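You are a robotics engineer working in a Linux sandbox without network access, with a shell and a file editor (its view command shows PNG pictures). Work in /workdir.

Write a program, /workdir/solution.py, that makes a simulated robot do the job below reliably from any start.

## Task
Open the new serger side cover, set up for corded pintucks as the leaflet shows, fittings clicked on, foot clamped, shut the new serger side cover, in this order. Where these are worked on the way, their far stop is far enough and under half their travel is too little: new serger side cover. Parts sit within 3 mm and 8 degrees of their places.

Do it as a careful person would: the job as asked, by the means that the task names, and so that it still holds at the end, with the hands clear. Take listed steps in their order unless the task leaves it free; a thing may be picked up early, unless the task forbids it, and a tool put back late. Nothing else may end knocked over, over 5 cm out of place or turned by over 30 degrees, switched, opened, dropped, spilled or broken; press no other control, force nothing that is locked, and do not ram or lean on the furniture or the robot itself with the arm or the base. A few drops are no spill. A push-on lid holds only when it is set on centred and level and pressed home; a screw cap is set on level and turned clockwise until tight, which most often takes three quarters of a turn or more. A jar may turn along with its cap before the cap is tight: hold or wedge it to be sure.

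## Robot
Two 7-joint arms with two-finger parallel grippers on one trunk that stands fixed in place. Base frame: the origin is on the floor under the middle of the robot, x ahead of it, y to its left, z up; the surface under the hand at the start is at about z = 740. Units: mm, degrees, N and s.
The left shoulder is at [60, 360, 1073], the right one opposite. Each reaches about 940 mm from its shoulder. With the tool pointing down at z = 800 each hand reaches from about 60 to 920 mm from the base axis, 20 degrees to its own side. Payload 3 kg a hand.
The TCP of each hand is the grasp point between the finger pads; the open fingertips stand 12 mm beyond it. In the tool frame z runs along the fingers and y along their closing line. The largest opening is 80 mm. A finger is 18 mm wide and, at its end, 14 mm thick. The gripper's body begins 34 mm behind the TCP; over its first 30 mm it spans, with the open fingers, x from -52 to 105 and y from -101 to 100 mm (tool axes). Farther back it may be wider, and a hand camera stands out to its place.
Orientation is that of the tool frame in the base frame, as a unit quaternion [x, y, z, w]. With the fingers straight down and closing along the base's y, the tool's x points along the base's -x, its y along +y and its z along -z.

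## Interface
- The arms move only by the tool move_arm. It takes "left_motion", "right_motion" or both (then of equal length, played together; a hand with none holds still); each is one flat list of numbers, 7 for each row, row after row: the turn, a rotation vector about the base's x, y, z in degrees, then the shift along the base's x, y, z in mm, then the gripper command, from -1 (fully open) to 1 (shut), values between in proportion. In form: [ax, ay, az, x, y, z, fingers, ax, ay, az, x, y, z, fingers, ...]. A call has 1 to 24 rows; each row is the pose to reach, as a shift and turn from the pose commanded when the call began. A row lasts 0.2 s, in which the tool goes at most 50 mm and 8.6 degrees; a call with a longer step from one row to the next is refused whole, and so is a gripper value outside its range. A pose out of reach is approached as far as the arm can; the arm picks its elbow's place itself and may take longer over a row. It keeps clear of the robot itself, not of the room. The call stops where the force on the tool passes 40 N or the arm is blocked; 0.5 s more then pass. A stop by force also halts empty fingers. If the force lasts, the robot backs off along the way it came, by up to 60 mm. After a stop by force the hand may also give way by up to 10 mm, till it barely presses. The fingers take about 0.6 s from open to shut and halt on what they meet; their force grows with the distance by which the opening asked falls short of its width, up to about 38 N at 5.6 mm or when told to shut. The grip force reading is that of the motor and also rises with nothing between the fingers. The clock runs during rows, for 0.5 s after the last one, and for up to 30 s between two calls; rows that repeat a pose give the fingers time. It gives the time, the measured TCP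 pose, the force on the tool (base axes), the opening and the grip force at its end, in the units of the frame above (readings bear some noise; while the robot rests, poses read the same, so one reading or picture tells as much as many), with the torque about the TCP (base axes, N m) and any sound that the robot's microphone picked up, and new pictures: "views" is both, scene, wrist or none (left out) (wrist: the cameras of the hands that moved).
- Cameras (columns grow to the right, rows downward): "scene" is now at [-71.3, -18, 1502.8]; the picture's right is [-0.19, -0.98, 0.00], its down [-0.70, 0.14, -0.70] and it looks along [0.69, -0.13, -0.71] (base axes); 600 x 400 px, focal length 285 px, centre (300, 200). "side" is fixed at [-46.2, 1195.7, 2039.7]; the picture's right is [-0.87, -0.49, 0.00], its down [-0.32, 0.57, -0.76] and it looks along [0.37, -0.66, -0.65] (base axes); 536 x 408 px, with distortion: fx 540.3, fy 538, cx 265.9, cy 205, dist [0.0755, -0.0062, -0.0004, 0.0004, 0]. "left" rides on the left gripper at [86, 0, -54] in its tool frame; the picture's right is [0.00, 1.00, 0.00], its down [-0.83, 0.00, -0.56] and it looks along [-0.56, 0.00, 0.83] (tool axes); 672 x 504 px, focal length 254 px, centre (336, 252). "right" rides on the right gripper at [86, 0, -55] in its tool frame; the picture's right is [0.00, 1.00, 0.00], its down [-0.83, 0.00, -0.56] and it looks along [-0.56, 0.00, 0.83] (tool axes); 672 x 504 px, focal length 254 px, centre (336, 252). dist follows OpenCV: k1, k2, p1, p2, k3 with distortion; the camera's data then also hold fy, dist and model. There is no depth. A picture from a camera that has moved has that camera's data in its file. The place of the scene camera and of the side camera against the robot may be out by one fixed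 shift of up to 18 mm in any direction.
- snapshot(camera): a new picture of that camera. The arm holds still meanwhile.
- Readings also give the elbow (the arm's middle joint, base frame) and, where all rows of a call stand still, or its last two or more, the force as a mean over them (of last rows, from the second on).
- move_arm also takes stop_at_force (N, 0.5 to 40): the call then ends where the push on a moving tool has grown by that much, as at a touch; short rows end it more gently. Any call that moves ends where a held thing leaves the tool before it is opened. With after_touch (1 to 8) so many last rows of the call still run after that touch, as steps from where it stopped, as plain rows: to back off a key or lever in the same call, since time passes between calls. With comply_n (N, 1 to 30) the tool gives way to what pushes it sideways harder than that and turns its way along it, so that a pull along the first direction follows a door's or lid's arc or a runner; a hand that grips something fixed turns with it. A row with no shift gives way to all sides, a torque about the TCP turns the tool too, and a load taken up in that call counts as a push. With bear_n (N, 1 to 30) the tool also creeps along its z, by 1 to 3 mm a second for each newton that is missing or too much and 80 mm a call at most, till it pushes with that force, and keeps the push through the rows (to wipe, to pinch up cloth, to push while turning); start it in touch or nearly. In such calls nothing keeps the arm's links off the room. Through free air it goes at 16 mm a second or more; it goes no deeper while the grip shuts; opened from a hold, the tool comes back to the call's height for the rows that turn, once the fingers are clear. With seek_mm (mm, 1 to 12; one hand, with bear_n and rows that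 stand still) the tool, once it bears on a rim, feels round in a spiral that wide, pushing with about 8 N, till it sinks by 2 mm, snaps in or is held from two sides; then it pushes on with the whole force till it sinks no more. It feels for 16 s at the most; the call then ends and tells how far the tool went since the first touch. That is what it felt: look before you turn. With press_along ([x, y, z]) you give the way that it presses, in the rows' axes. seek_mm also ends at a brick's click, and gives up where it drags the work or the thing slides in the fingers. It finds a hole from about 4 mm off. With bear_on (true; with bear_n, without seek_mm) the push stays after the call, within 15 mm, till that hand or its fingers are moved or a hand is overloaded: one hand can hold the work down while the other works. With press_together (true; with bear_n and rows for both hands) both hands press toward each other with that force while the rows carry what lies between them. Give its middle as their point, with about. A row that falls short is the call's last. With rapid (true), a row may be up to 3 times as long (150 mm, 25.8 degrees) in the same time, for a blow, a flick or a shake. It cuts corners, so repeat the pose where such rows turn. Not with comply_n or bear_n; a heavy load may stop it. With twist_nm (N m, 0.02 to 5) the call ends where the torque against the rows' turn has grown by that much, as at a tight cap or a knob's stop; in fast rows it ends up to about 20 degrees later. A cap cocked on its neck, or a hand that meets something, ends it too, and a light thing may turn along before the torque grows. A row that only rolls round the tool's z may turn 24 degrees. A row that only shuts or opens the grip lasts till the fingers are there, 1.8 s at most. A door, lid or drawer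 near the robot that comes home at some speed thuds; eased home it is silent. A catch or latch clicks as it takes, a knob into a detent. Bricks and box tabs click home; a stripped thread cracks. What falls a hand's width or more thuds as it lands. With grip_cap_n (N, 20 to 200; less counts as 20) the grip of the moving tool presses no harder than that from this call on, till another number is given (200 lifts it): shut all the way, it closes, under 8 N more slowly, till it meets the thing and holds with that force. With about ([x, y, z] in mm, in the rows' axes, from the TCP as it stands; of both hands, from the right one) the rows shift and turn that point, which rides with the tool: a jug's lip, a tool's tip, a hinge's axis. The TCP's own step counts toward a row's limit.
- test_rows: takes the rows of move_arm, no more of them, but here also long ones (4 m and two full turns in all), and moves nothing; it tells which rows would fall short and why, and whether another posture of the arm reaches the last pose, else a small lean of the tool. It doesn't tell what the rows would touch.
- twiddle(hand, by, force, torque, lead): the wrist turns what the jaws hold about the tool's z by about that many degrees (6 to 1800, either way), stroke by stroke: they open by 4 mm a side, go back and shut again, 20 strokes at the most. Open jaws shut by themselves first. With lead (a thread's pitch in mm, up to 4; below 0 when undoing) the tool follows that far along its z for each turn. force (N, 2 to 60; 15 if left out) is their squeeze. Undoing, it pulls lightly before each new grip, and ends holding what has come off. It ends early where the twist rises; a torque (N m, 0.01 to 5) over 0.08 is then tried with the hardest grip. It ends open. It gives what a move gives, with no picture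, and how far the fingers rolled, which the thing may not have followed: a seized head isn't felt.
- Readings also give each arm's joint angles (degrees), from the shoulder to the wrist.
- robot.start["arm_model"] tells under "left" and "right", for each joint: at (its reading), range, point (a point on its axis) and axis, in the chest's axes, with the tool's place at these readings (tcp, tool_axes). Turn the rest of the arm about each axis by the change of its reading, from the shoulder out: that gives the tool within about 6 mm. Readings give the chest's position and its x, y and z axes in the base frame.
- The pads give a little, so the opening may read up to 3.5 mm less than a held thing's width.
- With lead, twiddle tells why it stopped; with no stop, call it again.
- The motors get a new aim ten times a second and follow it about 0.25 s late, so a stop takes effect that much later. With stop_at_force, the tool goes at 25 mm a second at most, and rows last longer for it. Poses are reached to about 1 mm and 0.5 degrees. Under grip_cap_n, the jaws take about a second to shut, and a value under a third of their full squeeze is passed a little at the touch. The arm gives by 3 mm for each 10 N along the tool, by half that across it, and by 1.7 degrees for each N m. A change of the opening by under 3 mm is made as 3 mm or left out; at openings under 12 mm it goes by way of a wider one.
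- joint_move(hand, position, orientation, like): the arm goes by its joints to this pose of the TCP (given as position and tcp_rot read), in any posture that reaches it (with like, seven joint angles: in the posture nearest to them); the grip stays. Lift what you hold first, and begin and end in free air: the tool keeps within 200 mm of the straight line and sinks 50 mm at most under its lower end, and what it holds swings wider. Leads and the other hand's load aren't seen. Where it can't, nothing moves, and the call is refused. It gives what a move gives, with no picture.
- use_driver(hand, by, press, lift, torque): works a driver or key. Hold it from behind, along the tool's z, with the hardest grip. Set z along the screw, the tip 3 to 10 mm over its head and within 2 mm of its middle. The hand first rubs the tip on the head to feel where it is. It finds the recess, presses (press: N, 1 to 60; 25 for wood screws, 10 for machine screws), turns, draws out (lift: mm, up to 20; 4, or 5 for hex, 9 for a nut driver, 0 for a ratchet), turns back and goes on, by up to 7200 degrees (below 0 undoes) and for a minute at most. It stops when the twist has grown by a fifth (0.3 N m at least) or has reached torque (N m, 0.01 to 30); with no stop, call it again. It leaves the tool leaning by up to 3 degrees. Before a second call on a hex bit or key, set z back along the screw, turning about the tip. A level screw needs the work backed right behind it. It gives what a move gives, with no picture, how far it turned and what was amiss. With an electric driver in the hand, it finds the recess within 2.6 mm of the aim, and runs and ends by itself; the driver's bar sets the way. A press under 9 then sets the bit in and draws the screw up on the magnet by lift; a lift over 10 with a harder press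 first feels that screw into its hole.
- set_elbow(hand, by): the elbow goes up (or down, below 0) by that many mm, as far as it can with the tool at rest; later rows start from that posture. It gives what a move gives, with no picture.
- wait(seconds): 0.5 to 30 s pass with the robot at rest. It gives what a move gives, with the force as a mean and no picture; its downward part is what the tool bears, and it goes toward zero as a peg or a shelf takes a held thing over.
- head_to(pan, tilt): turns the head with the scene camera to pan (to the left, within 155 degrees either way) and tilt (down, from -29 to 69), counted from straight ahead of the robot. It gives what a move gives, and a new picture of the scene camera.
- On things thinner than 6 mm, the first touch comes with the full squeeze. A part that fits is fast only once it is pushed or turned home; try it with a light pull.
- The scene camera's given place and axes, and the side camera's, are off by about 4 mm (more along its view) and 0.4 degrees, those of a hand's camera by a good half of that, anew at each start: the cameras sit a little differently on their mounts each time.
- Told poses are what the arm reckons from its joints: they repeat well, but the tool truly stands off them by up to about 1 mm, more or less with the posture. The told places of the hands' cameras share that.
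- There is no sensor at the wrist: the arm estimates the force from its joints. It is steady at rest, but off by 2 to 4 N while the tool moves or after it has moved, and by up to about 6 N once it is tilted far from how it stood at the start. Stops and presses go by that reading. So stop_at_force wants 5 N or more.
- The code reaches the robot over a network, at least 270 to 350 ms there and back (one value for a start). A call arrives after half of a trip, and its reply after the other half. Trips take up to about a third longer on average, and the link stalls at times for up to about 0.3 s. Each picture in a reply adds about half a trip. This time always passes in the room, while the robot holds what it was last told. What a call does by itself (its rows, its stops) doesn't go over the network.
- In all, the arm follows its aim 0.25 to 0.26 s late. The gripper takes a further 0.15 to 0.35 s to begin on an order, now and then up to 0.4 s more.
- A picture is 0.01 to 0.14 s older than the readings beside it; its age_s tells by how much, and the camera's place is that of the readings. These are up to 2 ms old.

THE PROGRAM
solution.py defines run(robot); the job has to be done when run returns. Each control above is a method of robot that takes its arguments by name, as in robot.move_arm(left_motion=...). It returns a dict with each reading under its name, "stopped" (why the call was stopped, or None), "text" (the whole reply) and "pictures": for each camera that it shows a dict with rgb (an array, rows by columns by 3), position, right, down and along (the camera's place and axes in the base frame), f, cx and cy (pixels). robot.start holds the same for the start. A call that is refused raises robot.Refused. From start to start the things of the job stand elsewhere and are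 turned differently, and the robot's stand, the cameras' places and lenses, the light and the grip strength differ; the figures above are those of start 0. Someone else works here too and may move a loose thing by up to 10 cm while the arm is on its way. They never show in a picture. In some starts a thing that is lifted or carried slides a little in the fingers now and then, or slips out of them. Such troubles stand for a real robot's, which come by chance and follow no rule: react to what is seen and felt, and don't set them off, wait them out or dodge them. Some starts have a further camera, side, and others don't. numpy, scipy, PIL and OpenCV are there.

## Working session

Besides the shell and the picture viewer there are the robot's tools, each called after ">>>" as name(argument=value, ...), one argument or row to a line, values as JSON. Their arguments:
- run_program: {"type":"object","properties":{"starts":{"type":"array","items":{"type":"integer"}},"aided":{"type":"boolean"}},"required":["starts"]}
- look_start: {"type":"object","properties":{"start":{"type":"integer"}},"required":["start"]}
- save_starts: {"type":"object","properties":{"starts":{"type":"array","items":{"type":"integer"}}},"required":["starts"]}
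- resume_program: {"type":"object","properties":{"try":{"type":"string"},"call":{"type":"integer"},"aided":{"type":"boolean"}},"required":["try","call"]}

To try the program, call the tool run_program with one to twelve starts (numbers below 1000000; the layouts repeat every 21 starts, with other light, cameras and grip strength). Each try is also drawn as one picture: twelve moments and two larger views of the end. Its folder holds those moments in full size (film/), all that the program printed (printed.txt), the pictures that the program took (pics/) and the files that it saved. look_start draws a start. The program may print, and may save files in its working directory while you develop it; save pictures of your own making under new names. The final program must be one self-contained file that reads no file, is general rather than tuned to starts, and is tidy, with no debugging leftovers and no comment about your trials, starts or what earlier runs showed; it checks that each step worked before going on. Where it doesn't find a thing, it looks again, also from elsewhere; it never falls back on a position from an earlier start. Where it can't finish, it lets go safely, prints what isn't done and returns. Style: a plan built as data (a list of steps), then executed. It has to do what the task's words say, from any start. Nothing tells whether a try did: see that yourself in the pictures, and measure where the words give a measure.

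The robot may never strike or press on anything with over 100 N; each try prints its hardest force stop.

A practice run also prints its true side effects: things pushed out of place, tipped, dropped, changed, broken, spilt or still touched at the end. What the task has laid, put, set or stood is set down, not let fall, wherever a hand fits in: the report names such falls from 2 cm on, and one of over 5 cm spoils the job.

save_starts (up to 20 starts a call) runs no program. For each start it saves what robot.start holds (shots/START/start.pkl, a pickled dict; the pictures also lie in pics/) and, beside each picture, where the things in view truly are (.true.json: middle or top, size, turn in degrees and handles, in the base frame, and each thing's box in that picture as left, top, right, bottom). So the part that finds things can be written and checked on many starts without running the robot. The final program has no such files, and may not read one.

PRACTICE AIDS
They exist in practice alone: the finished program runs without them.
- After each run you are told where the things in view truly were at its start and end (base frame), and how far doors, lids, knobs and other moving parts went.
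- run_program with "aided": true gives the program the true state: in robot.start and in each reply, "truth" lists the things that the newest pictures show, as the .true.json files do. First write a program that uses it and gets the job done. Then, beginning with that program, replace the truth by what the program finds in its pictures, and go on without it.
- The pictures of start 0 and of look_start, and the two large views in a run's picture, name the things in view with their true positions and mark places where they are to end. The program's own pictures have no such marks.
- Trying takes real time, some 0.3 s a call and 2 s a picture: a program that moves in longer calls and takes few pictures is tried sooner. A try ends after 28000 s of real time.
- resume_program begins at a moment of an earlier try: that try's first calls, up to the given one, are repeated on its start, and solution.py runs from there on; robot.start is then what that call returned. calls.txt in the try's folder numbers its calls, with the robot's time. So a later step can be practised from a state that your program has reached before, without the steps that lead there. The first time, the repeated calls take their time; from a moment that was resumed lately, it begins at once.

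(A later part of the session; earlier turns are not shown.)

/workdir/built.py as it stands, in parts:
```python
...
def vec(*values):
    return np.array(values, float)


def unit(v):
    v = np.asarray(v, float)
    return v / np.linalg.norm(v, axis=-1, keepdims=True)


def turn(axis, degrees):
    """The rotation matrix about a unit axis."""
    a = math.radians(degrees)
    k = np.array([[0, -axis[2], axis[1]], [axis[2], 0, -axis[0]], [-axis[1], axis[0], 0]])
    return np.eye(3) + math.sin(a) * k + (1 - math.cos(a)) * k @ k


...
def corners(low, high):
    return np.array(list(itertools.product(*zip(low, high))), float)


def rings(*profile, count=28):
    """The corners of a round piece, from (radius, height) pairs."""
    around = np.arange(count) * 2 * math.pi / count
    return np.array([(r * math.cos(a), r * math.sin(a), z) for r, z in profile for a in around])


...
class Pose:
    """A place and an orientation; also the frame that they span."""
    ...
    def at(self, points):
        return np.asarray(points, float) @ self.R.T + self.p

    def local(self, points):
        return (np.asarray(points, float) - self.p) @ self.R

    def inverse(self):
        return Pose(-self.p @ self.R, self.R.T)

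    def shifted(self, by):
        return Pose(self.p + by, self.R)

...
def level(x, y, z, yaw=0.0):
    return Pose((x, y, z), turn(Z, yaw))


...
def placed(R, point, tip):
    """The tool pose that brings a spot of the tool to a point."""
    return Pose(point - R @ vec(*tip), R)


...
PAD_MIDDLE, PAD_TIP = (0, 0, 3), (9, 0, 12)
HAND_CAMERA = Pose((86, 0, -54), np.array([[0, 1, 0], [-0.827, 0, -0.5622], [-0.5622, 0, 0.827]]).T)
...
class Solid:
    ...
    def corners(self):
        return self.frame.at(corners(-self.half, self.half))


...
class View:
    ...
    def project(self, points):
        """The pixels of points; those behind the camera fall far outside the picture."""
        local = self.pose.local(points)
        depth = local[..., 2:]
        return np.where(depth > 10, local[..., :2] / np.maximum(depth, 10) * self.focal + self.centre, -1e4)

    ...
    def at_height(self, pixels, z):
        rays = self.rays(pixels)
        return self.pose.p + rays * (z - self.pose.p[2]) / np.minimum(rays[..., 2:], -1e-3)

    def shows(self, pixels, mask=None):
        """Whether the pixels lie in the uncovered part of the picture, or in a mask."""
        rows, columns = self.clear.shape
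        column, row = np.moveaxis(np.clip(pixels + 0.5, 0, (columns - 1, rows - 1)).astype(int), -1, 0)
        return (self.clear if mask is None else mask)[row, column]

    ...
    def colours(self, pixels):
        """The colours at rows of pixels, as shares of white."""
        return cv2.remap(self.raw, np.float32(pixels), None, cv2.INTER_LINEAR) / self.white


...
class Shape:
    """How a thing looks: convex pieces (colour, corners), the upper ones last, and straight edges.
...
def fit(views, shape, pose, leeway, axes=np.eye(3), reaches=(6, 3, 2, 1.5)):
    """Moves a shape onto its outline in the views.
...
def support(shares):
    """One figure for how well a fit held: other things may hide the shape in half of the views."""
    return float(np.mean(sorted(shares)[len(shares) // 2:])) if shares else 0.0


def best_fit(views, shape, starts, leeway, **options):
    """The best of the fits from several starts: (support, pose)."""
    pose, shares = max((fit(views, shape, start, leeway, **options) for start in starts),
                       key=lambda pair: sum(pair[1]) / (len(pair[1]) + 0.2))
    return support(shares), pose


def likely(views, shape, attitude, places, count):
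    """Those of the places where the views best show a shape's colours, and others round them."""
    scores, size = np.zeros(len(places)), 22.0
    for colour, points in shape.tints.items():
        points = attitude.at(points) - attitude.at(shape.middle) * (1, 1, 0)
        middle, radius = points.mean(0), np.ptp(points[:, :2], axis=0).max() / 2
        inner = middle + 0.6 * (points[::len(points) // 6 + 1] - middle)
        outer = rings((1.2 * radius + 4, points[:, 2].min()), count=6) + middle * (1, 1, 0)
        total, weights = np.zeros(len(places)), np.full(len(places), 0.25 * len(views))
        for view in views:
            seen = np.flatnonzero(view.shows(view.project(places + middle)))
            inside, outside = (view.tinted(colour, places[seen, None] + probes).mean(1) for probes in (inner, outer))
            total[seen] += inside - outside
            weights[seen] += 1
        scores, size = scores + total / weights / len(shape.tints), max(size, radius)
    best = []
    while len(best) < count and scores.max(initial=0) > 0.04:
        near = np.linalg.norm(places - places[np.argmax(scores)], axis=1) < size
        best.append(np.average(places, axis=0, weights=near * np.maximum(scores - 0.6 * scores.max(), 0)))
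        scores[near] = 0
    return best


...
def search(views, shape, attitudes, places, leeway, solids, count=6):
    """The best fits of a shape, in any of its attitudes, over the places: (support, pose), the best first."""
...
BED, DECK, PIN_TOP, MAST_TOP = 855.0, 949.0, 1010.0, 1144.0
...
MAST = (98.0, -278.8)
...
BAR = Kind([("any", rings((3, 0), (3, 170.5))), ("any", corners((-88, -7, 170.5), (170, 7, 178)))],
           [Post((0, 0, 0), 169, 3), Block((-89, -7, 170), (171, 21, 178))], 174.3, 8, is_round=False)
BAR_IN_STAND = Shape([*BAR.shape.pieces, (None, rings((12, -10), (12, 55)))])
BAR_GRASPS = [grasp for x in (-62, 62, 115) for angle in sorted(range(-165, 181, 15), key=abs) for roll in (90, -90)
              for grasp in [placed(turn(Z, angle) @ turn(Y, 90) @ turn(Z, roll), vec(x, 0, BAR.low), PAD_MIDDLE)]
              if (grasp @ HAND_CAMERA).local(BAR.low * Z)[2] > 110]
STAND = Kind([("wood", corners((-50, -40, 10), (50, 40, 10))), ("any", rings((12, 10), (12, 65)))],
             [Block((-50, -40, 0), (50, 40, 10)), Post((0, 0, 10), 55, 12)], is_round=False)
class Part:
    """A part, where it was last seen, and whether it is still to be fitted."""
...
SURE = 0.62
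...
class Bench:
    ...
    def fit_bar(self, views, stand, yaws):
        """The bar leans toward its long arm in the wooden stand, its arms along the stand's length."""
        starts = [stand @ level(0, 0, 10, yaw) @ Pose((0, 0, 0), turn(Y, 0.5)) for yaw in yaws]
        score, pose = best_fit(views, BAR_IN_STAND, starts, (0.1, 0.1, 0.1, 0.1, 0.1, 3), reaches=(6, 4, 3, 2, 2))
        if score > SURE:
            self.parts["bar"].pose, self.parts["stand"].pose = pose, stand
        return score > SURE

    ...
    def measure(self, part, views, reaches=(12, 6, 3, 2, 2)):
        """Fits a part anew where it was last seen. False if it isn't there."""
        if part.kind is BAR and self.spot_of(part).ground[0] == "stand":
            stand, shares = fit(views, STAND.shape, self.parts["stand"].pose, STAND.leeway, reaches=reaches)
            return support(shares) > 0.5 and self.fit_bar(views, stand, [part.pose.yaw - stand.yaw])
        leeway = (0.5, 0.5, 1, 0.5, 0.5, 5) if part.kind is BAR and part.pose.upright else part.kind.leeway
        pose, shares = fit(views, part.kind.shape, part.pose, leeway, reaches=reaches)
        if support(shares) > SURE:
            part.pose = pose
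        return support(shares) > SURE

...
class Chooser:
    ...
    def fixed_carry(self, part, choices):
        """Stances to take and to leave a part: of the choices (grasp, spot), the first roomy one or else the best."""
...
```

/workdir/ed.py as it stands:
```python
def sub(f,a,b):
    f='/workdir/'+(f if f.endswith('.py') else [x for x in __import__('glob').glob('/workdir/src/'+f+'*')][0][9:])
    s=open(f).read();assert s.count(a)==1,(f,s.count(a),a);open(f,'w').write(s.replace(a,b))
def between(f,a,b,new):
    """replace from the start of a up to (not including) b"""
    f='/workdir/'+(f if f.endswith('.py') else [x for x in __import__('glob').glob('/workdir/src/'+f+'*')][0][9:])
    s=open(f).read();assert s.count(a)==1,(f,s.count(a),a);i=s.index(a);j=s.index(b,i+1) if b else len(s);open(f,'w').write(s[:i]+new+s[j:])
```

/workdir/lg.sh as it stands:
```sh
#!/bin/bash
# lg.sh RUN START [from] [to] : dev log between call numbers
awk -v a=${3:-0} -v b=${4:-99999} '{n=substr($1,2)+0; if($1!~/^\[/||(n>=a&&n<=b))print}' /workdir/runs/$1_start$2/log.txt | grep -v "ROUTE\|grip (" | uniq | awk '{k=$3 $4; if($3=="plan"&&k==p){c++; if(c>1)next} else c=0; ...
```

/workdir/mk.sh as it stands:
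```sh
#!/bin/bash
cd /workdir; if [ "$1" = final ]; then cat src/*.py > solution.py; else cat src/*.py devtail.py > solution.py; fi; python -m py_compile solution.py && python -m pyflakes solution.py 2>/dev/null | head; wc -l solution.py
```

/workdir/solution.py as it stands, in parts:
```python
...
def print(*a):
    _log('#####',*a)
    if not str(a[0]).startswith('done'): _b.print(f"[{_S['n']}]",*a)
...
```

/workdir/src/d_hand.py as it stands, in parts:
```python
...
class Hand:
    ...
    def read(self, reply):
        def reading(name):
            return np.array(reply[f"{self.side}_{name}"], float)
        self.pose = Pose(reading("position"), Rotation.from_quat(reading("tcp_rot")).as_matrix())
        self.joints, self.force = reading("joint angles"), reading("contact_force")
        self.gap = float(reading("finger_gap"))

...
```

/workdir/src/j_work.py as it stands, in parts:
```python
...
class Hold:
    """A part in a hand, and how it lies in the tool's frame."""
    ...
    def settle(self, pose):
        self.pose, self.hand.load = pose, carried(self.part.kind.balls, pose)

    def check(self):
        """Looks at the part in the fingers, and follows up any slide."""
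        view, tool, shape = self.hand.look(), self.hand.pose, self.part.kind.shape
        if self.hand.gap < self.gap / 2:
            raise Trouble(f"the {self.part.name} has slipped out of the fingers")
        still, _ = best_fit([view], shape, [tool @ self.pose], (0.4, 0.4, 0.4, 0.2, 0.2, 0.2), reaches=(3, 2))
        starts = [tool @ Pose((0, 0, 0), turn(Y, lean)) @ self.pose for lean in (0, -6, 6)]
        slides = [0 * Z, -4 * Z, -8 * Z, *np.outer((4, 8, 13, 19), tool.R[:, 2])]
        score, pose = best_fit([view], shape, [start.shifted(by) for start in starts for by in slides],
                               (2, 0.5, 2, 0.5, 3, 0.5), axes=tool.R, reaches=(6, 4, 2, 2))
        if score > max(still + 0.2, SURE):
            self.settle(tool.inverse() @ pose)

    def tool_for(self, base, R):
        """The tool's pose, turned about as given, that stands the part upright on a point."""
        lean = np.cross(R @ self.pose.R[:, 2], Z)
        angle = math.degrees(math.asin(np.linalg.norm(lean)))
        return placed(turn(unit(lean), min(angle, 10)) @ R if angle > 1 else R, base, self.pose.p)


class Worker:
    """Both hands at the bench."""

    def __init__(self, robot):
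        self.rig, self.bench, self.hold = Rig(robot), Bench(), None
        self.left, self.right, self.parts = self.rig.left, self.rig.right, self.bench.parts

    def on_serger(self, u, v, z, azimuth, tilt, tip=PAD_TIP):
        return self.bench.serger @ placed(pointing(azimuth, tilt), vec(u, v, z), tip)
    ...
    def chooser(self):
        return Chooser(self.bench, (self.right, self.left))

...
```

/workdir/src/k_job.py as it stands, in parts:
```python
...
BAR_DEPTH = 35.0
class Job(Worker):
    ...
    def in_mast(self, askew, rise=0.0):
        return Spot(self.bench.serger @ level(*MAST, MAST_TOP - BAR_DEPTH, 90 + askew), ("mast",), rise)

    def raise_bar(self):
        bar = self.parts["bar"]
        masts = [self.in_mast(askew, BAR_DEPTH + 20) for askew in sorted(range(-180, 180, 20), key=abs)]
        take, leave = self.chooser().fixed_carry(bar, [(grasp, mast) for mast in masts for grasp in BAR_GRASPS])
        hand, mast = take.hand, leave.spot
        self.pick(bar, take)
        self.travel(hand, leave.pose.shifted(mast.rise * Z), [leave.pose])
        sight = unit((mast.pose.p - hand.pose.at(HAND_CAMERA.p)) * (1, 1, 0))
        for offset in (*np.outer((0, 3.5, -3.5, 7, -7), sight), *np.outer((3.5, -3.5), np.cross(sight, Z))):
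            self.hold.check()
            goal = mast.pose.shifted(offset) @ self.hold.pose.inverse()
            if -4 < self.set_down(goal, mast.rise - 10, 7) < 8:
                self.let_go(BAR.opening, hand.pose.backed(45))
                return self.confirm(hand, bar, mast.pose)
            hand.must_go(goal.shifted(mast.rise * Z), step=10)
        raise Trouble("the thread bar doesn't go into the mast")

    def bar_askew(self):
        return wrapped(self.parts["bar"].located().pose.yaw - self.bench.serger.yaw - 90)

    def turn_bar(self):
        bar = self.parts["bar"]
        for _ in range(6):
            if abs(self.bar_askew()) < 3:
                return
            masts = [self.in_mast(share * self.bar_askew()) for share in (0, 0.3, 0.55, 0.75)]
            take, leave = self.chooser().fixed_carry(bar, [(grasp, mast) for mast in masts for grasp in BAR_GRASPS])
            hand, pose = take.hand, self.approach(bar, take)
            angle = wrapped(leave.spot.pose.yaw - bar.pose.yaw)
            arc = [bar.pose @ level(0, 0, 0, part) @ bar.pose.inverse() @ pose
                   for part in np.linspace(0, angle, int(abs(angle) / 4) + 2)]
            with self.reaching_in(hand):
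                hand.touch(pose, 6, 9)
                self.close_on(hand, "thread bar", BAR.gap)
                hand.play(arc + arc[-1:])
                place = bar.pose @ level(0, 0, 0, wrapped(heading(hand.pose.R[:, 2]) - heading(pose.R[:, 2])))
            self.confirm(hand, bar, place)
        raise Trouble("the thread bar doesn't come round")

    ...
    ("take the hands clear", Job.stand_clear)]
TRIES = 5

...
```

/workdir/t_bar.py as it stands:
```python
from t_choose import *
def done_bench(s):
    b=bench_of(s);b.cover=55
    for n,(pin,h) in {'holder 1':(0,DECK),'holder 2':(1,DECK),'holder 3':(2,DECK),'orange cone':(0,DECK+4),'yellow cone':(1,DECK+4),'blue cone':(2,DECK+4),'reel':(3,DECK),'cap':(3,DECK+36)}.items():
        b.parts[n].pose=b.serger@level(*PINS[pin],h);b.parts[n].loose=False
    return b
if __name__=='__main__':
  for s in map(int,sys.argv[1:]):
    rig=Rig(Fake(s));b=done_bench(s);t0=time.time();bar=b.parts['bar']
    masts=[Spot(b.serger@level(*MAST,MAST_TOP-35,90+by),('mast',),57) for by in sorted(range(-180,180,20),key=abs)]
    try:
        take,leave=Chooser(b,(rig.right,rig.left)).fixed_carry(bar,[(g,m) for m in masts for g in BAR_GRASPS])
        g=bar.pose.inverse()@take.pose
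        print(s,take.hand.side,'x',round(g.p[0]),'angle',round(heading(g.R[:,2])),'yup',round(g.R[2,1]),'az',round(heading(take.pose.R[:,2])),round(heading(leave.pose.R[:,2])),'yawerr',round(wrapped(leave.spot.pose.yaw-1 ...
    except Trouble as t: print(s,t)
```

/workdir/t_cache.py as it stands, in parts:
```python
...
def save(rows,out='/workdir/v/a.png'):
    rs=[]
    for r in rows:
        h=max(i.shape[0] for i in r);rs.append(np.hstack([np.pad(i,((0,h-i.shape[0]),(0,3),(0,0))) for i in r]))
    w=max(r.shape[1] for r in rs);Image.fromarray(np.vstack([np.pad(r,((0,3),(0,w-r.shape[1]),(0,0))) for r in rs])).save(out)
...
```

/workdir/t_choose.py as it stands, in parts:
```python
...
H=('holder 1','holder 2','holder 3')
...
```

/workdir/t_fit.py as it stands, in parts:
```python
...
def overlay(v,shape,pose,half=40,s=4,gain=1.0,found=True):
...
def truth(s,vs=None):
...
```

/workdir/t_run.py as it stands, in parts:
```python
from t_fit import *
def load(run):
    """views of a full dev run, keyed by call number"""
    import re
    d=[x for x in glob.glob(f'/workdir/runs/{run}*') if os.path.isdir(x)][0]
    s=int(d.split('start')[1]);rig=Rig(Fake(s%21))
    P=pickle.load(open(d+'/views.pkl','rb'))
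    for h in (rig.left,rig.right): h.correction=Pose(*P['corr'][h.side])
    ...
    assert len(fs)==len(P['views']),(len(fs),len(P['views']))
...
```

```bash
cd /workdir; export OMP_NUM_THREADS=1; grep -h SLID runs/040_*/log.txt | cut -c1-100; N=24 W=130 ./lg.sh 040 5 395 430; N=30 W=150 ./lg.sh 040 5 176 192
```

```text
[240 t480]   SLID in hand [0.3, 0.3, 5.4] [-0.2, -0.5, 0.1]
[260 t511]   SLID in hand [-0.5, -0.0, 10.5] [0.1, 0.1, 0.0]
[280 t553]   SLID in hand [-0.6, 0.4, 7.8] [-0.1, 0.5, 0.0]
[397 t802]   look right [-185.7, -480.0, 907.1] az 55 tilt 10 gap 31.1
[399 t805]   look right [-186.3, -480.3, 812.8] az 55 tilt 10 gap 31.1
[399 t805]   measure approach cap True [-184.3, -479.8, 740.0] yaw -20.1 lean 0.0 by [0.9, 0.8, 0.0] [0.96]
[399 t805]   measure approach cap True [-184.4, -480.1, 740.0] yaw -20.1 lean 0.0 by [-0.0, -0.3, 0.0] [0.98, 1.0]
[400 t808]   touch short 1.0 [-184.7, -480.4, 756.6]
[405 t820]   look right [54.7, -340.3, 1037.5] az 85 tilt 10 gap 19.2
[408 t825]   call move_arm right [54.8, -339.8, 1003.5] F [-0.5, -0.4, 2.8] gap 19.2 [] stopped in row 10 (right hand): the force 
[408 t825]   touch short 4.9 [54.8, -339.8, 1003.5]
[408 t825]   set_down height 1.9
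[413 t832]   call move_arm right [55.1, -339.6, 1002.3] F [-4.4, -0.2, 21.9] gap 19.2 ['heard: snap']  
[414 t834]   press True [55.3, -339.5, 1002.3]
[417 t839]   look right [55.0, -339.6, 1057.3] az 85 tilt 10 gap 31.4
[417 t839]   measure confirm cap True [55.7, -338.7, 985.0] yaw 0.0 lean 0.0 by [0.5, 1.4, 0.0] [0.91]
[417 t839] ##### done: click the cap on over the reel
[417 t839]   fixed bar right grasp [-65.0, -0.0, 174.0] [1.0, 0.0, 0.0] to [98.0, -278.8, 1109.0] yaw 90.0 lean 0.0 [12.0, 12.0] 0
[422 t849]   look right [-11.8, -457.1, 965.8] az 39 tilt 22 gap 26.3
[425 t853]   look right [17.6, -491.0, 925.5] az 49 tilt 12 gap 26.3
[425 t853]   measure approach bar True [83.4, -570.5, 749.9] yaw -48.1 lean 0.5 by [-5.3, 0.2, -0.1] [0.75]
[425 t853]   measure approach bar True [83.7, -570.4, 750.0] yaw -48.5 lean 0.5 by [0.2, 0.2, 0.1] [0.68, 0.71]
[426 t856]   touch short 0.7 [41.1, -522.5, 924.8]
[185 t374]   look right [-115.1, -69.9, 925.1] az 20 tilt -0 gap 79.9
[185 t374]   plate [1.2, -0.6, 0.2] yaw -0.2 lean 0.0
[185 t374]   at plate foot [-29.8, -70.7, 854.8] -89.0
[185 t374] ##### done: try the foot with a light pull
[187 t376]   look right [-115.1, -69.9, 925.1] az 20 tilt -0 gap 79.9
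[187 t376]   plate [1.2, -0.5, 0.1] yaw -0.2 lean 0.0
[187 t376] ##### trouble: click the guide into its pocket: the guide isn't where it was put
[191 t383]   look left [36.7, 209.8, 1220.2] az -10 tilt 8 gap 79.9
```

```bash
cd /workdir && export OMP_NUM_THREADS=1; grep -l SLID runs/040_*/log.txt; N=60 W=110 ./lg.sh 040 5 427 475 | grep -v "call move\|touch short" | head -20;  N=30 W=150 ./lg.sh 040 5 193 225 | grep -v look; cat > t_tmp.py <<'E'
from t_run import *
rig,V,F,s=load('040_start5')
ns=[n for n in V.ns if n>=425][:3]
print(ns)
a=np.hstack([V[ns[0]].raw,V[ns[1]].raw]);b=np.hstack([V[187].raw,V[ns[2]].raw])
Image.fromarray(np.vstack([a,b])).save('v/a.png')
st=[p for k,p in truth(s) if k=='stand'][0];print(F.local(st.p))
E
python t_tmp.py
```

```text
runs/040_start6/log.txt
runs/040_start8/log.txt
[435 t875]   look right [97.9, -343.5, 1338.4] az 55 tilt 145 gap 8.1
[439 t881]   set_down height 32.4
[441 t884]   look right [97.9, -344.3, 1337.9] az -53 tilt -106 gap 8.1
[444 t891]   set_down height -6.7
[446 t894]   look right [95.4, -342.1, 1338.4] az -46 tilt -113 gap 8.1
[449 t900]   set_down height 32.6
[451 t902]   look right [100.2, -347.7, 1338.1] az -46 tilt -113 gap 8.1
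[454 t909]   set_down height -7.2
[456 t913]   look right [93.3, -339.2, 1338.1] az 10 tilt -170 gap 8.1
[460 t919]   set_down height 30.0
[462 t922]   look right [102.6, -350.6, 1338.0] az -71 tilt -89 gap 8.1
[466 t928]   set_down height 32.8
[468 t931]   look right [101.0, -341.9, 1338.2] az 22 tilt 179 gap 8.1
[472 t938]   set_down height 32.9
[473 t939] ##### trouble: stand the thread bar in the mast: the thread bar doesn't go into the mast
[473 t939] ##### trouble: stand the thread bar in the mast: the bar isn't to be seen
[218 t431]   find guide True [-116.1, -127.8, 855.0] yaw -41.4 lean 0.0 8.3s
[223 t449]   plate [0.4, -0.6, 0.2] yaw -0.0 lean 0.0
[223 t449]   at plate guide [-115.3, -128.2, 854.8] -41.6
[425, 435, 441]
[  88.86039561 -574.24858695  740.        ]
```

View /workdir/v/a.png

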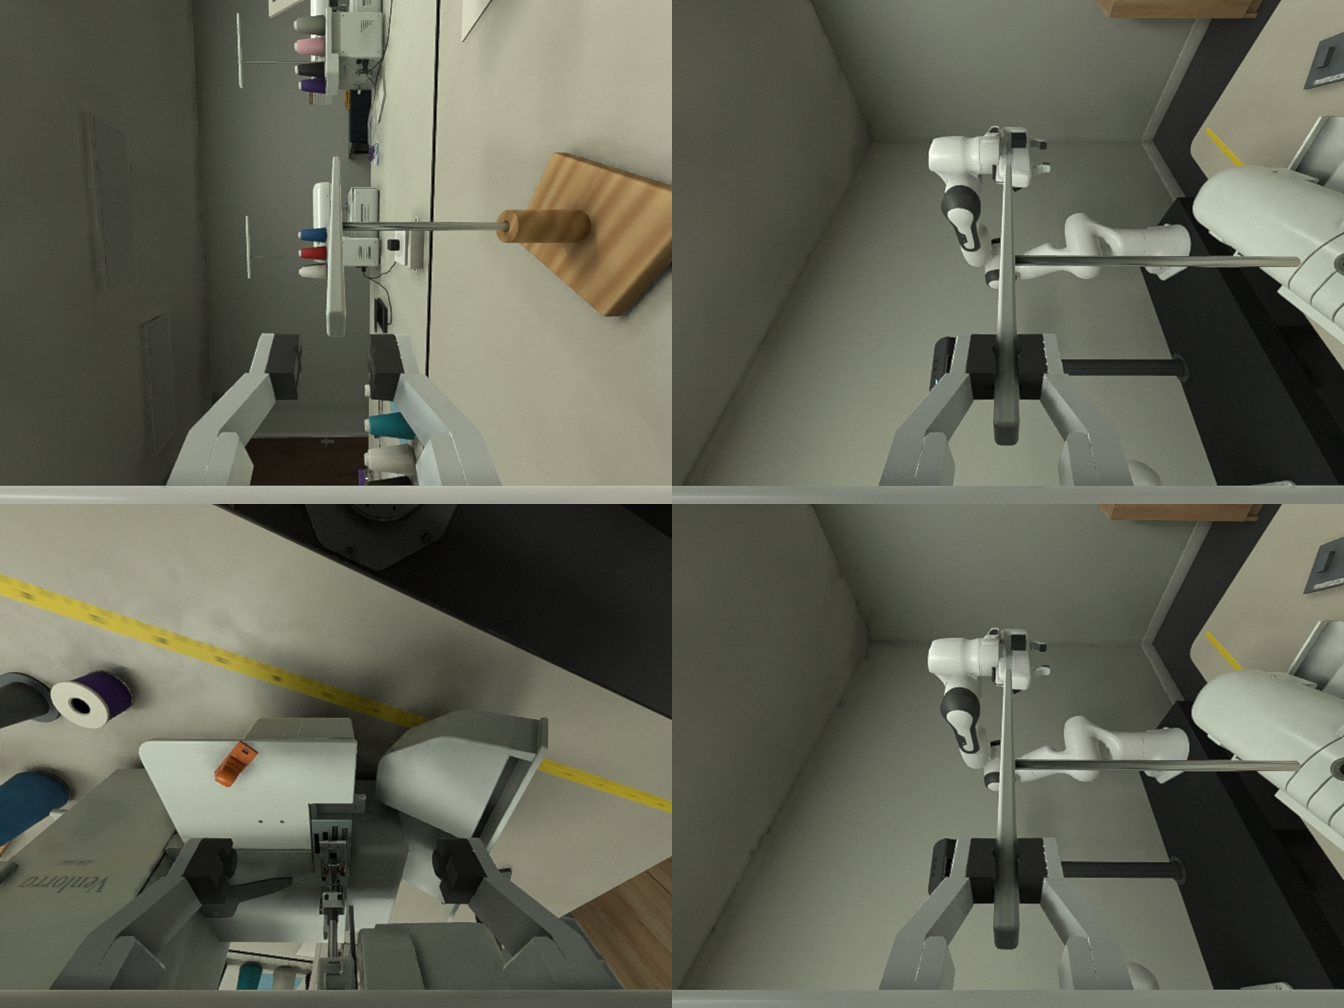

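```bash
cd /workdir && export OMP_NUM_THREADS=1; cat > t_hold.py <<'E'
from t_run import *
def holds(run,name=None):
    rig,V,F,s=load(run)
    P=pickle.load(open(glob.glob(f'/workdir/runs/{run}*')[0]+'/views.pkl','rb'))
    for v in P['views']:
        if 'hold' in v and (name is None or v['hold'][0].startswith(name)):
            yield V[v['n']],v['hold'][0],Pose(*v['hold'][1:]),F
E
cat > t_tmp.py <<'E'
from t_hold import *
ims=[]
for run in ['038_start0','038_start2','038_start3']+[f'040_start{k}' for k in range(4,10)]:
    v,_,h,F=next(holds(run,'bar'));tool=v.tool
    still,_=best_fit([v],BAR.shape,[tool@h],(0.4,0.4,0.4,0.2,0.2,0.2),reaches=(3,2))
    starts=[tool@placed(turn(Y,l),vec(*PAD_MIDDLE),PAD_MIDDLE)@h for l in (0,-4,4)]
    starts=[s.shifted(tool.R@vec(x,0,z)) for s in starts for z in (0,-4,4,8,13,19) for x in (0,)]
    res=sorted(((support(sh),p) for p,sh in (fit([v],BAR.shape,s,(2,0.5,2,0.5,3,0.5),axes=tool.R,reaches=(6,4,2,2)) for s in starts)),key=lambda t:-t[0])
    print(run,round(still,2),[(round(sc,2),(tool.local(p.p)-h.p).round(1).tolist()) for sc,p in res[:3]])
    c=v.project((tool@h).p).round().astype(int);im=cv2.copyMakeBorder(np.uint8(np.clip(v.raw/v.white*200,0,255)),100,100,100,100,0)[c[1]+70:c[1]+130,c[0]+60:c[0]+140]
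    im=cv2.resize(im,None,fx=5,fy=5,interpolation=cv2.INTER_CUBIC)
    for P,col in ((tool@h,(0,255,0)),(res[0][1],(255,0,255))):
        for q in v.project(P.at(rings((3,0),count=12))): cv2.circle(im,tuple(np.int32((q-c+(40,30)+0.5)*5).tolist()),1,col,-1)
    for q in v.project(F.at(rings((6.5,MAST_TOP),count=24)+(*MAST,0))): cv2.circle(im,tuple(np.int32((q-c+(40,30)+0.5)*5).tolist()),1,(255,255,0),-1)
    ims.append(im)
Image.fromarray(np.vstack([np.hstack(ims[k:k+3]) for k in (0,3,6)])).save('v/a.png')
E
python t_tmp.py
```

```text
038_start0 0.92 [(0.89, [-2.4, 0.4, 6.2]), (0.89, [-1.8, 0.4, 4.4]), (0.89, [2.2, 0.7, -6.6])]
038_start2 0.78 [(0.85, [-4.7, -1.5, 10.7]), (0.85, [-1.7, -1.3, 4.4]), (0.84, [-2.7, -1.4, 6.4])]
038_start3 0.2 [(0.56, [-3.8, -2.3, 17.0]), (0.55, [2.1, -2.8, 5.7]), (0.54, [-1.2, -2.2, 12.1])]
040_start4 0.87 [(0.92, [1.3, 0.5, -3.5]), (0.89, [-2.2, 0.1, 3.0]), (0.89, [0.3, 0.4, -1.6])]
040_start5 0.79 [(0.93, [-2.4, -0.9, 5.3]), (0.92, [-3.3, -0.9, 6.5]), (0.85, [-5.9, -1.1, 10.4])]
040_start6 0.87 [(0.92, [-0.1, 0.1, -0.5]), (0.9, [0.3, 0.2, -0.9]), (0.9, [-1.4, -0.5, 0.7])]
040_start7 0.9 [(0.95, [-1.2, 0.5, -0.0]), (0.88, [6.3, -0.1, -4.7]), (0.86, [-1.7, 0.2, 0.4])]
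040_start8 0.83 [(0.86, [-2.6, -0.9, 3.5]), (0.84, [-1.3, -0.8, 1.3]), (0.82, [-0.6, -0.5, 0.4])]
040_start9 0.8 [(0.79, [-0.7, -0.4, -1.1]), (0.77, [-1.7, -0.4, 0.6]), (0.76, [-0.3, -0.4, -1.7])]
```

View /workdir/v/a.png

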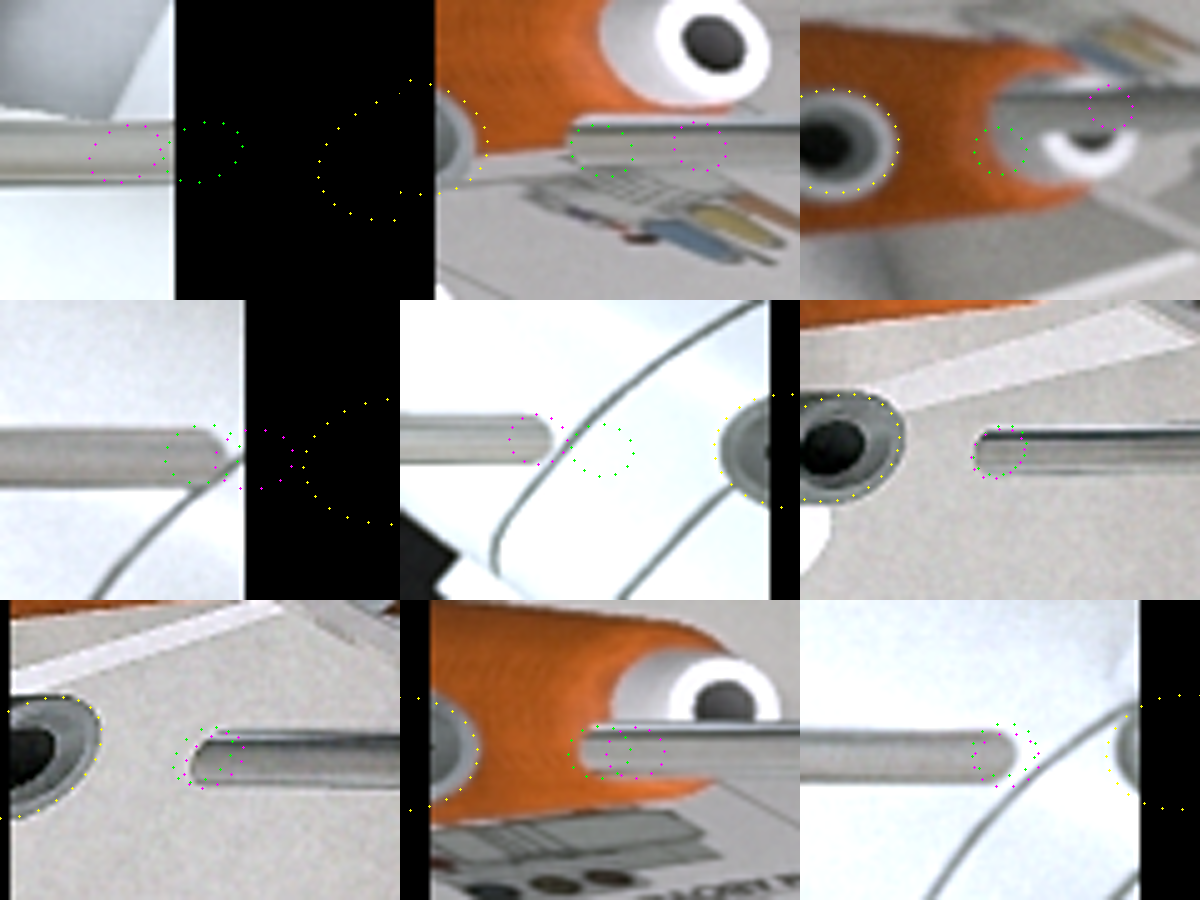

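```bash
cd /workdir && export OMP_NUM_THREADS=1; cat > t_tmp.py <<'E'
from t_run import *
import re
box=Shape([("any", corners((-50, -40, 0), (50, 40, 10))),(None, rings((12, 10), (12, 65)))])
post=Shape([("wood", rings((12, 40), (12, 65))),(None, rings((12.5, 10), (12.5, 42)))])
both=Shape([("any", corners((-50, -40, 0), (50, 40, 10))),("any", rings((12, 10), (12, 65)))])
ims=[]
for run in ['038_start0','038_start2','038_start3']+[f'040_start{k}' for k in range(4,10)]:
    rig,V,F,s=load(run)
    n=int(re.search(r'\[(\d+) t\d+\]   measure approach bar',open(f'runs/{run}/log.txt').read()).group(1))
    k=V.ns.index(n);ns=V.ns[k-1:k+1]
    st=[p for k,p in truth(s) if k=='stand'][0]
    sv=[V[n] for n in V.ns[:11]];line=[]
    for nm,shape in (('top2',STAND.shape),('both',both)):
      line.append(nm)
      for vs in (sv,[V[ns[1]]]):
        for d in (-5,5):
            starts=[st.shifted(vec(d,-d,0)+o) for o in [0*Z,*rings((5,0),count=6)]]
            sc,q=best_fit(vs,shape,starts,STAND.leeway,reaches=(5,3,2,1.5))
            line.append(f"{st.local(q.p)[:2].round(1)}{sc:.2f}")
    print(s,*line)
    if s==5: ims=[overlay(V[ns[1]],STAND.shape,st,half=110,s=3),overlay(V[ns[1]],STAND.shape,F@level(83.7,-570.4,740,-48.5),half=110,s=3)]
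Image.fromarray(np.hstack(ims)).save('v/a.png')
E
python t_tmp.py
```

```text
0 top2 [-0.3  0.1]0.88 [-0.3  0.1]0.87 [-0.3  1.7]0.84 [-0.2  1.7]0.83 both [0.5 1.4]0.85 [0.5 1.4]0.85 [-0.1  1.9]0.70 [4.2 1.9]0.43
2 top2 [-0.4  0.9]0.96 [-0.4  0.9]0.97 [-0.4  1.3]0.85 [-0.3  1.2]0.85 both [0.3 0.8]0.93 [0.3 0.7]0.93 [-0.1  1.1]0.87 [-0.1 -3. ]0.57
3 top2 [-0.4  1. ]0.90 [-0.4  1. ]0.90 [-0.4  0.1]0.77 [-0.3  0.1]0.78 both [-0.2  1.4]0.85 [-0.3  1.4]0.85 [-0.3 -0.2]0.84 [-0.4 -3.1]0.60
4 top2 [-0.6 -2.3]0.90 [-0.7 -2.3]0.90 [-1.6 -0.9]0.81 [-1.6 -0.9]0.81 both [-0.2 -1.9]0.91 [-0.2 -1.8]0.91 [-2.5 -0.8]0.75 [-1.3 -0.6]0.81
5 top2 [-1.6  0.8]0.85 [-1.6  0.8]0.85 [-0.7  0.7]0.83 [-0.7  0.6]0.84 both [-1.2  1.3]0.80 [-0.9  1.3]0.79 [-3.2  0.9]0.67 [6.  0.9]0.63
6 top2 [-1.2  1.7]0.91 [-1.2  1.7]0.91 [1.1 1. ]0.88 [1.1 1. ]0.88 both [-0.8  2.8]0.88 [-0.6  2.8]0.86 [-1.5  0.5]0.74 [1.1 0.5]0.74
7 top2 [-0.3  1.1]0.88 [-0.3  1. ]0.87 [0.7 0.3]0.85 [0.8 0.3]0.84 both [0.4 1.9]0.83 [0.5 1.8]0.84 [-1.3  0.9]0.73 [0.9 0.8]0.82
8 top2 [-1.2  0.4]0.93 [-1.2  0.4]0.93 [-1.   1.2]0.85 [-0.9  1.1]0.85 both [0.1 1.2]0.98 [0.1 1.2]0.98 [-0.6  1.1]0.85 [-0.6 -1.9]0.53
9 top2 [-0.8 -0.6]0.85 [-0.7 -0.5]0.84 [-0.4 -0.2]0.85 [-0.4 -0.2]0.83 both [-0.3  0.6]0.90 [-0.3  0.5]0.90 [-2.7  0.1]0.56 [5.  0.2]0.55
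```

```bash
cd /workdir && for s in 6 8; do grep -A7 SLID runs/040_start$s/log.txt | grep "SLID\|set_down\|confirm" | cut -c1-130; done; grep -h "set_down" runs/040_*/log.txt | awk '{printf "%s ",$5}'; echo; grep -h "trouble\|REFUSED\|feel_in" runs/040_start[46789]/log.txt | cut -c1-120; grep -h "at plate foot" runs/040_start4/log.txt
```

```text
[240 t480]   SLID in hand [0.3, 0.3, 5.4] [-0.2, -0.5, 0.1]
[243 t488]   set_down height 0.5
[246 t494]   measure confirm holder 1 True [153.1, -258.8, 949.0] yaw 0.0 lean 0.0 by [0.0, 0.1, 0.0] [0.89]
[260 t511]   SLID in hand [-0.5, -0.0, 10.5] [0.1, 0.1, 0.0]
[263 t519]   set_down height -0.5
[266 t524]   measure confirm holder 2 True [152.9, -185.8, 949.0] yaw 0.0 lean 0.0 by [-0.4, 0.8, 0.0] [0.91]
[280 t553]   SLID in hand [-0.6, 0.4, 7.8] [-0.1, 0.5, 0.0]
[282 t560]   set_down height 0.2
[285 t565]   measure confirm holder 3 True [147.9, -333.9, 949.0] yaw 0.0 lean 0.0 by [-0.2, 1.1, 0.0] [0.91]
2.0 -0.1 1.7 0.4 0.0 0.4 -0.1 -0.3 -0.1 0.1 0.2 1.8 -0.6 1.8 -0.2 1.2 -0.7 -0.2 0.3 -0.2 -0.1 0.1 0.3 1.9 32.4 -6.7 32.6 -7.2 30.0 32.8 32.9 2.1 0.0 1.3 0.5 -0.0 0.8 2.3 0.2 0.9 0.3 1.5 0.7 2.1 -0.2 1.9 -0.4 -0.1 -0.0 -0.4 0.1 -0.2 0.0 1.5 -0.1 1.6 -0.1 1.3 2.7 -0.5 0.2 -0.3 0.1 0.2 0.0 1.9 -0.0 1.5 -0.4 1.6 -0.2 -0.1 0.3 -0.3 -0.2 0.1 -0.0 1.7 -0.2 
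[229 t454]   REFUSED joint_move was refused: it found no way there; nothing moved [422.0, -72.0, 905.0] [-59.0, 66.0, 89
[228 t456] ##### trouble: put a cone holder on the middle pin: no longer in its place: reel
[350 t722] ##### trouble: put the cord reel on the front pin: no longer in its place: reel
[46 t104]   REFUSED joint_move was refused: it found no way there; nothing moved [547.0, 172.0, 1093.0] [117.0, 10.0, -9
[47 t104]   REFUSED joint_move was refused: it found no way there; nothing moved [547.0, 172.0, 1093.0] [117.0, 10.0, -9
[48 t104]   REFUSED joint_move was refused: it found no way there; nothing moved [547.0, 172.0, 1093.0] [117.0, 10.0, -9
[50 t107]   REFUSED joint_move was refused: it found no way there; nothing moved [529.0, 140.0, 1089.0] [119.0, 11.0, -9
[51 t107]   REFUSED joint_move was refused: it found no way there; nothing moved [529.0, 140.0, 1089.0] [119.0, 11.0, -9
[52 t107]   REFUSED joint_move was refused: it found no way there; nothing moved [529.0, 140.0, 1089.0] [119.0, 11.0, -9
[54 t110]   REFUSED joint_move was refused: it found no way there; nothing moved [509.0, 109.0, 1096.0] [126.0, 11.0, -9
[55 t110]   REFUSED joint_move was refused: it found no way there; nothing moved [509.0, 109.0, 1096.0] [126.0, 11.0, -9
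[56 t110]   REFUSED joint_move was refused: it found no way there; nothing moved [509.0, 109.0, 1096.0] [126.0, 11.0, -9
[58 t113]   REFUSED joint_move was refused: it found no way there; nothing moved [489.0, 81.0, 1113.0] [136.0, 15.0, -10
[59 t113]   REFUSED joint_move was refused: it found no way there; nothing moved [489.0, 81.0, 1113.0] [136.0, 15.0, -10
[60 t113]   REFUSED joint_move was refused: it found no way there; nothing moved [489.0, 81.0, 1113.0] [136.0, 15.0, -10
[62 t116]   REFUSED joint_move was refused: it found no way there; nothing moved [468.0, 58.0, 1140.0] [145.0, 20.0, -10
[100 t194]   REFUSED joint_move was refused: it found no way there; nothing moved [534.0, 80.0, 1260.0] [25.0, -20.0, -1
[102 t196]   REFUSED joint_move was refused: it found no way there; nothing moved [520.0, -30.0, 1136.0] [46.0, -5.0, 1.
[249 t488] ##### trouble: put a cone holder on the left pin: no longer in its place: holder 2
[375 t757]   REFUSED joint_move was refused: it found no way there; nothing moved [339.0, -354.0, 918.0] [-8.0, -6.0, -1
[376 t757]   REFUSED joint_move was refused: it found no way there; nothing moved [339.0, -354.0, 918.0] [-8.0, -6.0, -1
[378 t760]   REFUSED joint_move was refused: it found no way there; nothing moved [492.0, -294.0, 956.0] [2.0, -3.0, -6.
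[379 t760]   REFUSED joint_move was refused: it found no way there; nothing moved [492.0, -294.0, 956.0] [2.0, -3.0, -6.
[72 t152]   REFUSED joint_move was refused: it found no way there; nothing moved [685.0, 109.0, 1200.0] [10.0, 1.0, 9.0,
[73 t152]   REFUSED joint_move was refused: it found no way there; nothing moved [685.0, 109.0, 1200.0] [10.0, 1.0, 9.0,
[60 t128]   at plate foot [-60.5, -69.2, 854.6] -89.9
[104 t217]   at plate foot [-61.4, -69.2, 855.3] -90.0
[130 t268]   at plate foot [-28.1, -69.7, 854.7] -88.0
[154 t314]   at plate foot [-30.3, -70.4, 855.2] -87.0
[170 t347]   at plate foot [-29.6, -70.5, 854.7] -87.1
[197 t399]   at plate foot [-29.9, -70.5, 855.2] -87.5
```

```bash
cd /workdir && export OMP_NUM_THREADS=1; cat > e_tmp.py <<'E'
from ed import *
sub('f_fit','''def likely(views''','''def end_of_rod(view, top, end):
    """The pixel where a plain rod ends, going down it from a point toward and past the point where it should end."""
    a, b = view.project([top, end])
    line = a + np.arange(0, np.linalg.norm(b - a) + 40, 0.5)[:, None] * unit(b - a)
    line = line[view.shows(line)]
    strip = view.colours(line[:, None] + np.outer(np.arange(-2, 3), unit(b - a)[::-1] * (1, -1)))
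    change = np.abs(strip[6:] - strip[:-6]).mean((1, 2))
    marked = np.flatnonzero(change > max(0.04, 3 * np.median(change[:60]))) if len(change) > 60 else []
    return line[3 + marked[0] + np.argmax(change[marked[0]:][:7])] if len(marked) else None


def likely(views''')
sub('j_work','''            self.settle(tool.inverse() @ pose)

''','''            self.settle(tool.inverse() @ pose)
        if self.part.kind is BAR:
            self.sight_tip(view)

    def sight_tip(self, view):
        """The stem's sides tell in which direction its tip lies from the camera, and its end how far away."""
        pose = self.hand.pose @ self.pose
        sight = unit((pose.p - view.pose.p) * (1, 1, 0))
        starts = [pose.shifted(by * np.cross(sight, Z)) for by in (0, -2, 2, -4, 4)]
        score, pose = best_fit([view], STEM, starts, (1, 1, 0, 0, 0, 0), reaches=(3, 2, 1.5))
        end = end_of_rod(view, pose.at(45 * Z), pose.p)
        if end is not None and abs(farther := (view.at_height(end, pose.p[2]) - pose.p) @ sight + 3) < 15:
            pose = pose.shifted(farther * sight)
        if score > SURE:
            self.settle(self.hand.pose.inverse() @ pose)

''')
sub('g_parts','BAR_IN_STAND =','STEM = Shape([("any", rings((3, 0), (3, 90)))])\nBAR_IN_STAND =')
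sub('g_parts','.local(BAR.low * Z)[2] > 110]','.local(BAR.low * Z)[2] > 143]')
sub('h_bench','''            stand, shares = fit(views, STAND.shape, self.parts["stand"].pose, STAND.leeway, reaches=reaches)
            return support(shares) > 0.5 and self.fit_bar(views, stand, [part.pose.yaw - stand.yaw])''','''            stand = self.parts["stand"].pose
            return self.fit_bar(views, stand, [part.pose.yaw - stand.yaw])''')
sub('h_bench','''        starts = [stand @ level(0, 0, 10, yaw) @''','''        near = [stand.shifted(by) for by in (0 * Z, *rings((5, 0), (10, 0), count=5))]
        stands, stand = best_fit(views, STAND.shape, near, STAND.leeway, reaches=(5, 3, 2, 1.5))
        starts = [stand @ level(0, 0, 10, yaw) @''')
sub('h_bench','''        if score > SURE:
            self.parts["bar"].pose, self.parts["stand"].pose = pose, stand
        return score > SURE''','''        if min(stands, score) > SURE:
            self.parts["bar"].pose, self.parts["stand"].pose = pose, stand
        return min(stands, score) > SURE''')
E
python e_tmp.py; cat > t_tmp.py <<'E'
from t_hold import *
ims=[]
for run in ['038_start0','038_start2','038_start3']+[f'040_start{k}' for k in range(4,10)]:
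  out=[]
  for j,(v,_,h,F) in enumerate(holds(run,'bar')):
    tool=v.tool;H=Hold.__new__(Hold);H.hand=v.hand;H.part=Part('bar',BAR);H.gap=8;H.pose=h;v.hand.pose=tool;v.hand.gap=8;v.hand.look=lambda:v
    H.check();out.append((H.pose.p-h.p).round(1).tolist())
    if j: continue
    c=v.project((tool@h).p).round().astype(int);im=cv2.copyMakeBorder(np.uint8(np.clip(v.raw/v.white*200,0,255)),100,100,100,100,0)[c[1]+80:c[1]+120,c[0]+60:c[0]+140]
    im=cv2.resize(im,None,fx=4,fy=4,interpolation=cv2.INTER_CUBIC)
    for P,col in ((tool@H.pose,(255,0,255)),):
        for q in v.project(P.at(rings((3,0),count=12))): cv2.circle(im,tuple(np.int32((q-c+(40,20)+0.5)*4).tolist()),1,col,-1)
    ims.append(im)
  print(run,out)
Image.fromarray(np.vstack([np.hstack(ims[k:k+3]) for k in (0,3,6)])).save('v/a.png')
E
python t_tmp.py; python t_bar.py $(seq 0 20) | awk '{printf "%s:%s,%s,%s,%s,%s/%s  ",$1,$2,$4,$6,$13,$14,$15}'
```

```text
038_start0 [[0.3, -0.0, -0.8], [0.3, 0.0, -0.9], [0.0, -0.0, -0.9], [0.5, -0.0, -0.8], [0.5, -0.0, -1.0], [0.4, 0.0, -1.5]]
038_start2 [[0.3, 0.0, -0.3]]
038_start3 [[-0.6, -7.1, 9.4]]
040_start4 [[-0.8, 0.0, 0.8]]
040_start5 [[-4.0, 0.0, 7.0], [-3.7, -0.0, 6.6], [-3.9, -0.0, 6.9], [-4.0, -0.0, 6.8], [-3.4, 0.0, 6.4], [-4.4, -0.0, 7.3], [-4.0, 0.0, 6.8]]
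040_start6 [[-0.3, -0.0, -0.3]]
040_start7 [[-2.2, 0.0, 0.7]]
040_start8 [[-0.7, -0.0, 0.9]]
040_start9 [[-1.5, 0.0, 1.2]]
0:right,-64,45,-40,10/12  1:right,-65,-15,0,11/11  2:right,-65,-15,0,11/11  3:right,-65,0,0,12/12  4:right,-64,45,-40,10/12  5:right,-65,0,0,12/12  6:right,-65,30,-40,9/12  7:right,-64,60,-60,12/12  8:right,-65,0,0,12/12  9:right,-64,45,-40,12/12  10:right,-64,60,-60,12/12  11:right,-64,45,-40,12/12  12:right,-65,0,0,12/12  13:right,-65,-30,0,8/8  14:right,-65,30,-40,12/12  15:no,can,the,,/  16:right,-65,0,0,10/12  17:right,-65,30,-60,12/12  18:right,-65,30,-40,12/12  19:right,-65,0,0,12/12  20:right,-65,30,-40,12/12  
```

View /workdir/v/a.png

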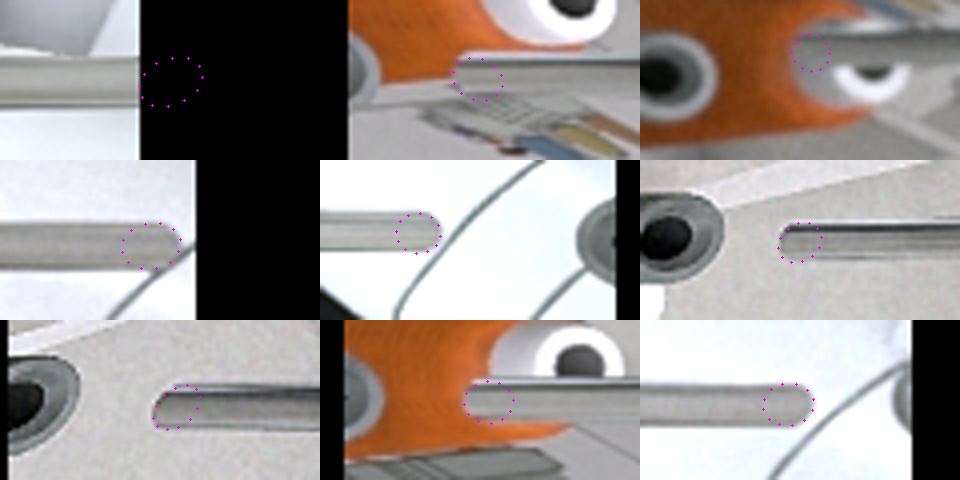

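```bash
cd /workdir && export OMP_NUM_THREADS=1; cat > e_tmp.py <<'E'
from ed import *
between('g_parts','BAR_GRASPS = [','STAND = Kind','''BAR_GRASPS = [placed(turn(Z, angle) @ turn(Y, 90) @ turn(Z, roll), vec(x, 0, BAR.low), PAD_MIDDLE)
              for x in (-62, 62, 115) for angle in sorted(range(-165, 181, 15), key=abs) for roll in (90, -90)]
''')
sub('k_job','''    def raise_bar(self):''','''    def bar_carry(self, masts):
        """Stances to bring the bar to one of the spots, if possible with its stem far enough off to be seen whole."""
        return self.chooser().fixed_carry(self.parts["bar"], [
            (grasp, mast) for distance in (143, 110) for mast in masts for grasp in BAR_GRASPS
            if (grasp @ HAND_CAMERA).local(BAR.low * Z)[2] > distance])

    def raise_bar(self):''')
sub('k_job','''        masts = [self.in_mast(askew, BAR_DEPTH + 20) for askew in sorted(range(-180, 180, 20), key=abs)]
        take, leave = self.chooser().fixed_carry(bar, [(grasp, mast) for mast in masts for grasp in BAR_GRASPS])
''','''        take, leave = self.bar_carry([self.in_mast(askew, BAR_DEPTH + 20) for askew in sorted(range(-180, 180, 20), key=abs)])
''')
sub('k_job','''            masts = [self.in_mast(share * self.bar_askew()) for share in (0, 0.3, 0.55, 0.75)]
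            take, leave = self.chooser().fixed_carry(bar, [(grasp, mast) for mast in masts for grasp in BAR_GRASPS])
''','''            take, leave = self.bar_carry([self.in_mast(share * self.bar_askew()) for share in (0, 0.3, 0.55, 0.75)])
''')
sub('k_job','TRIES = 5','TRIES = 6')
E
python e_tmp.py; ./mk.sh
```

```text
2175 solution.py
```

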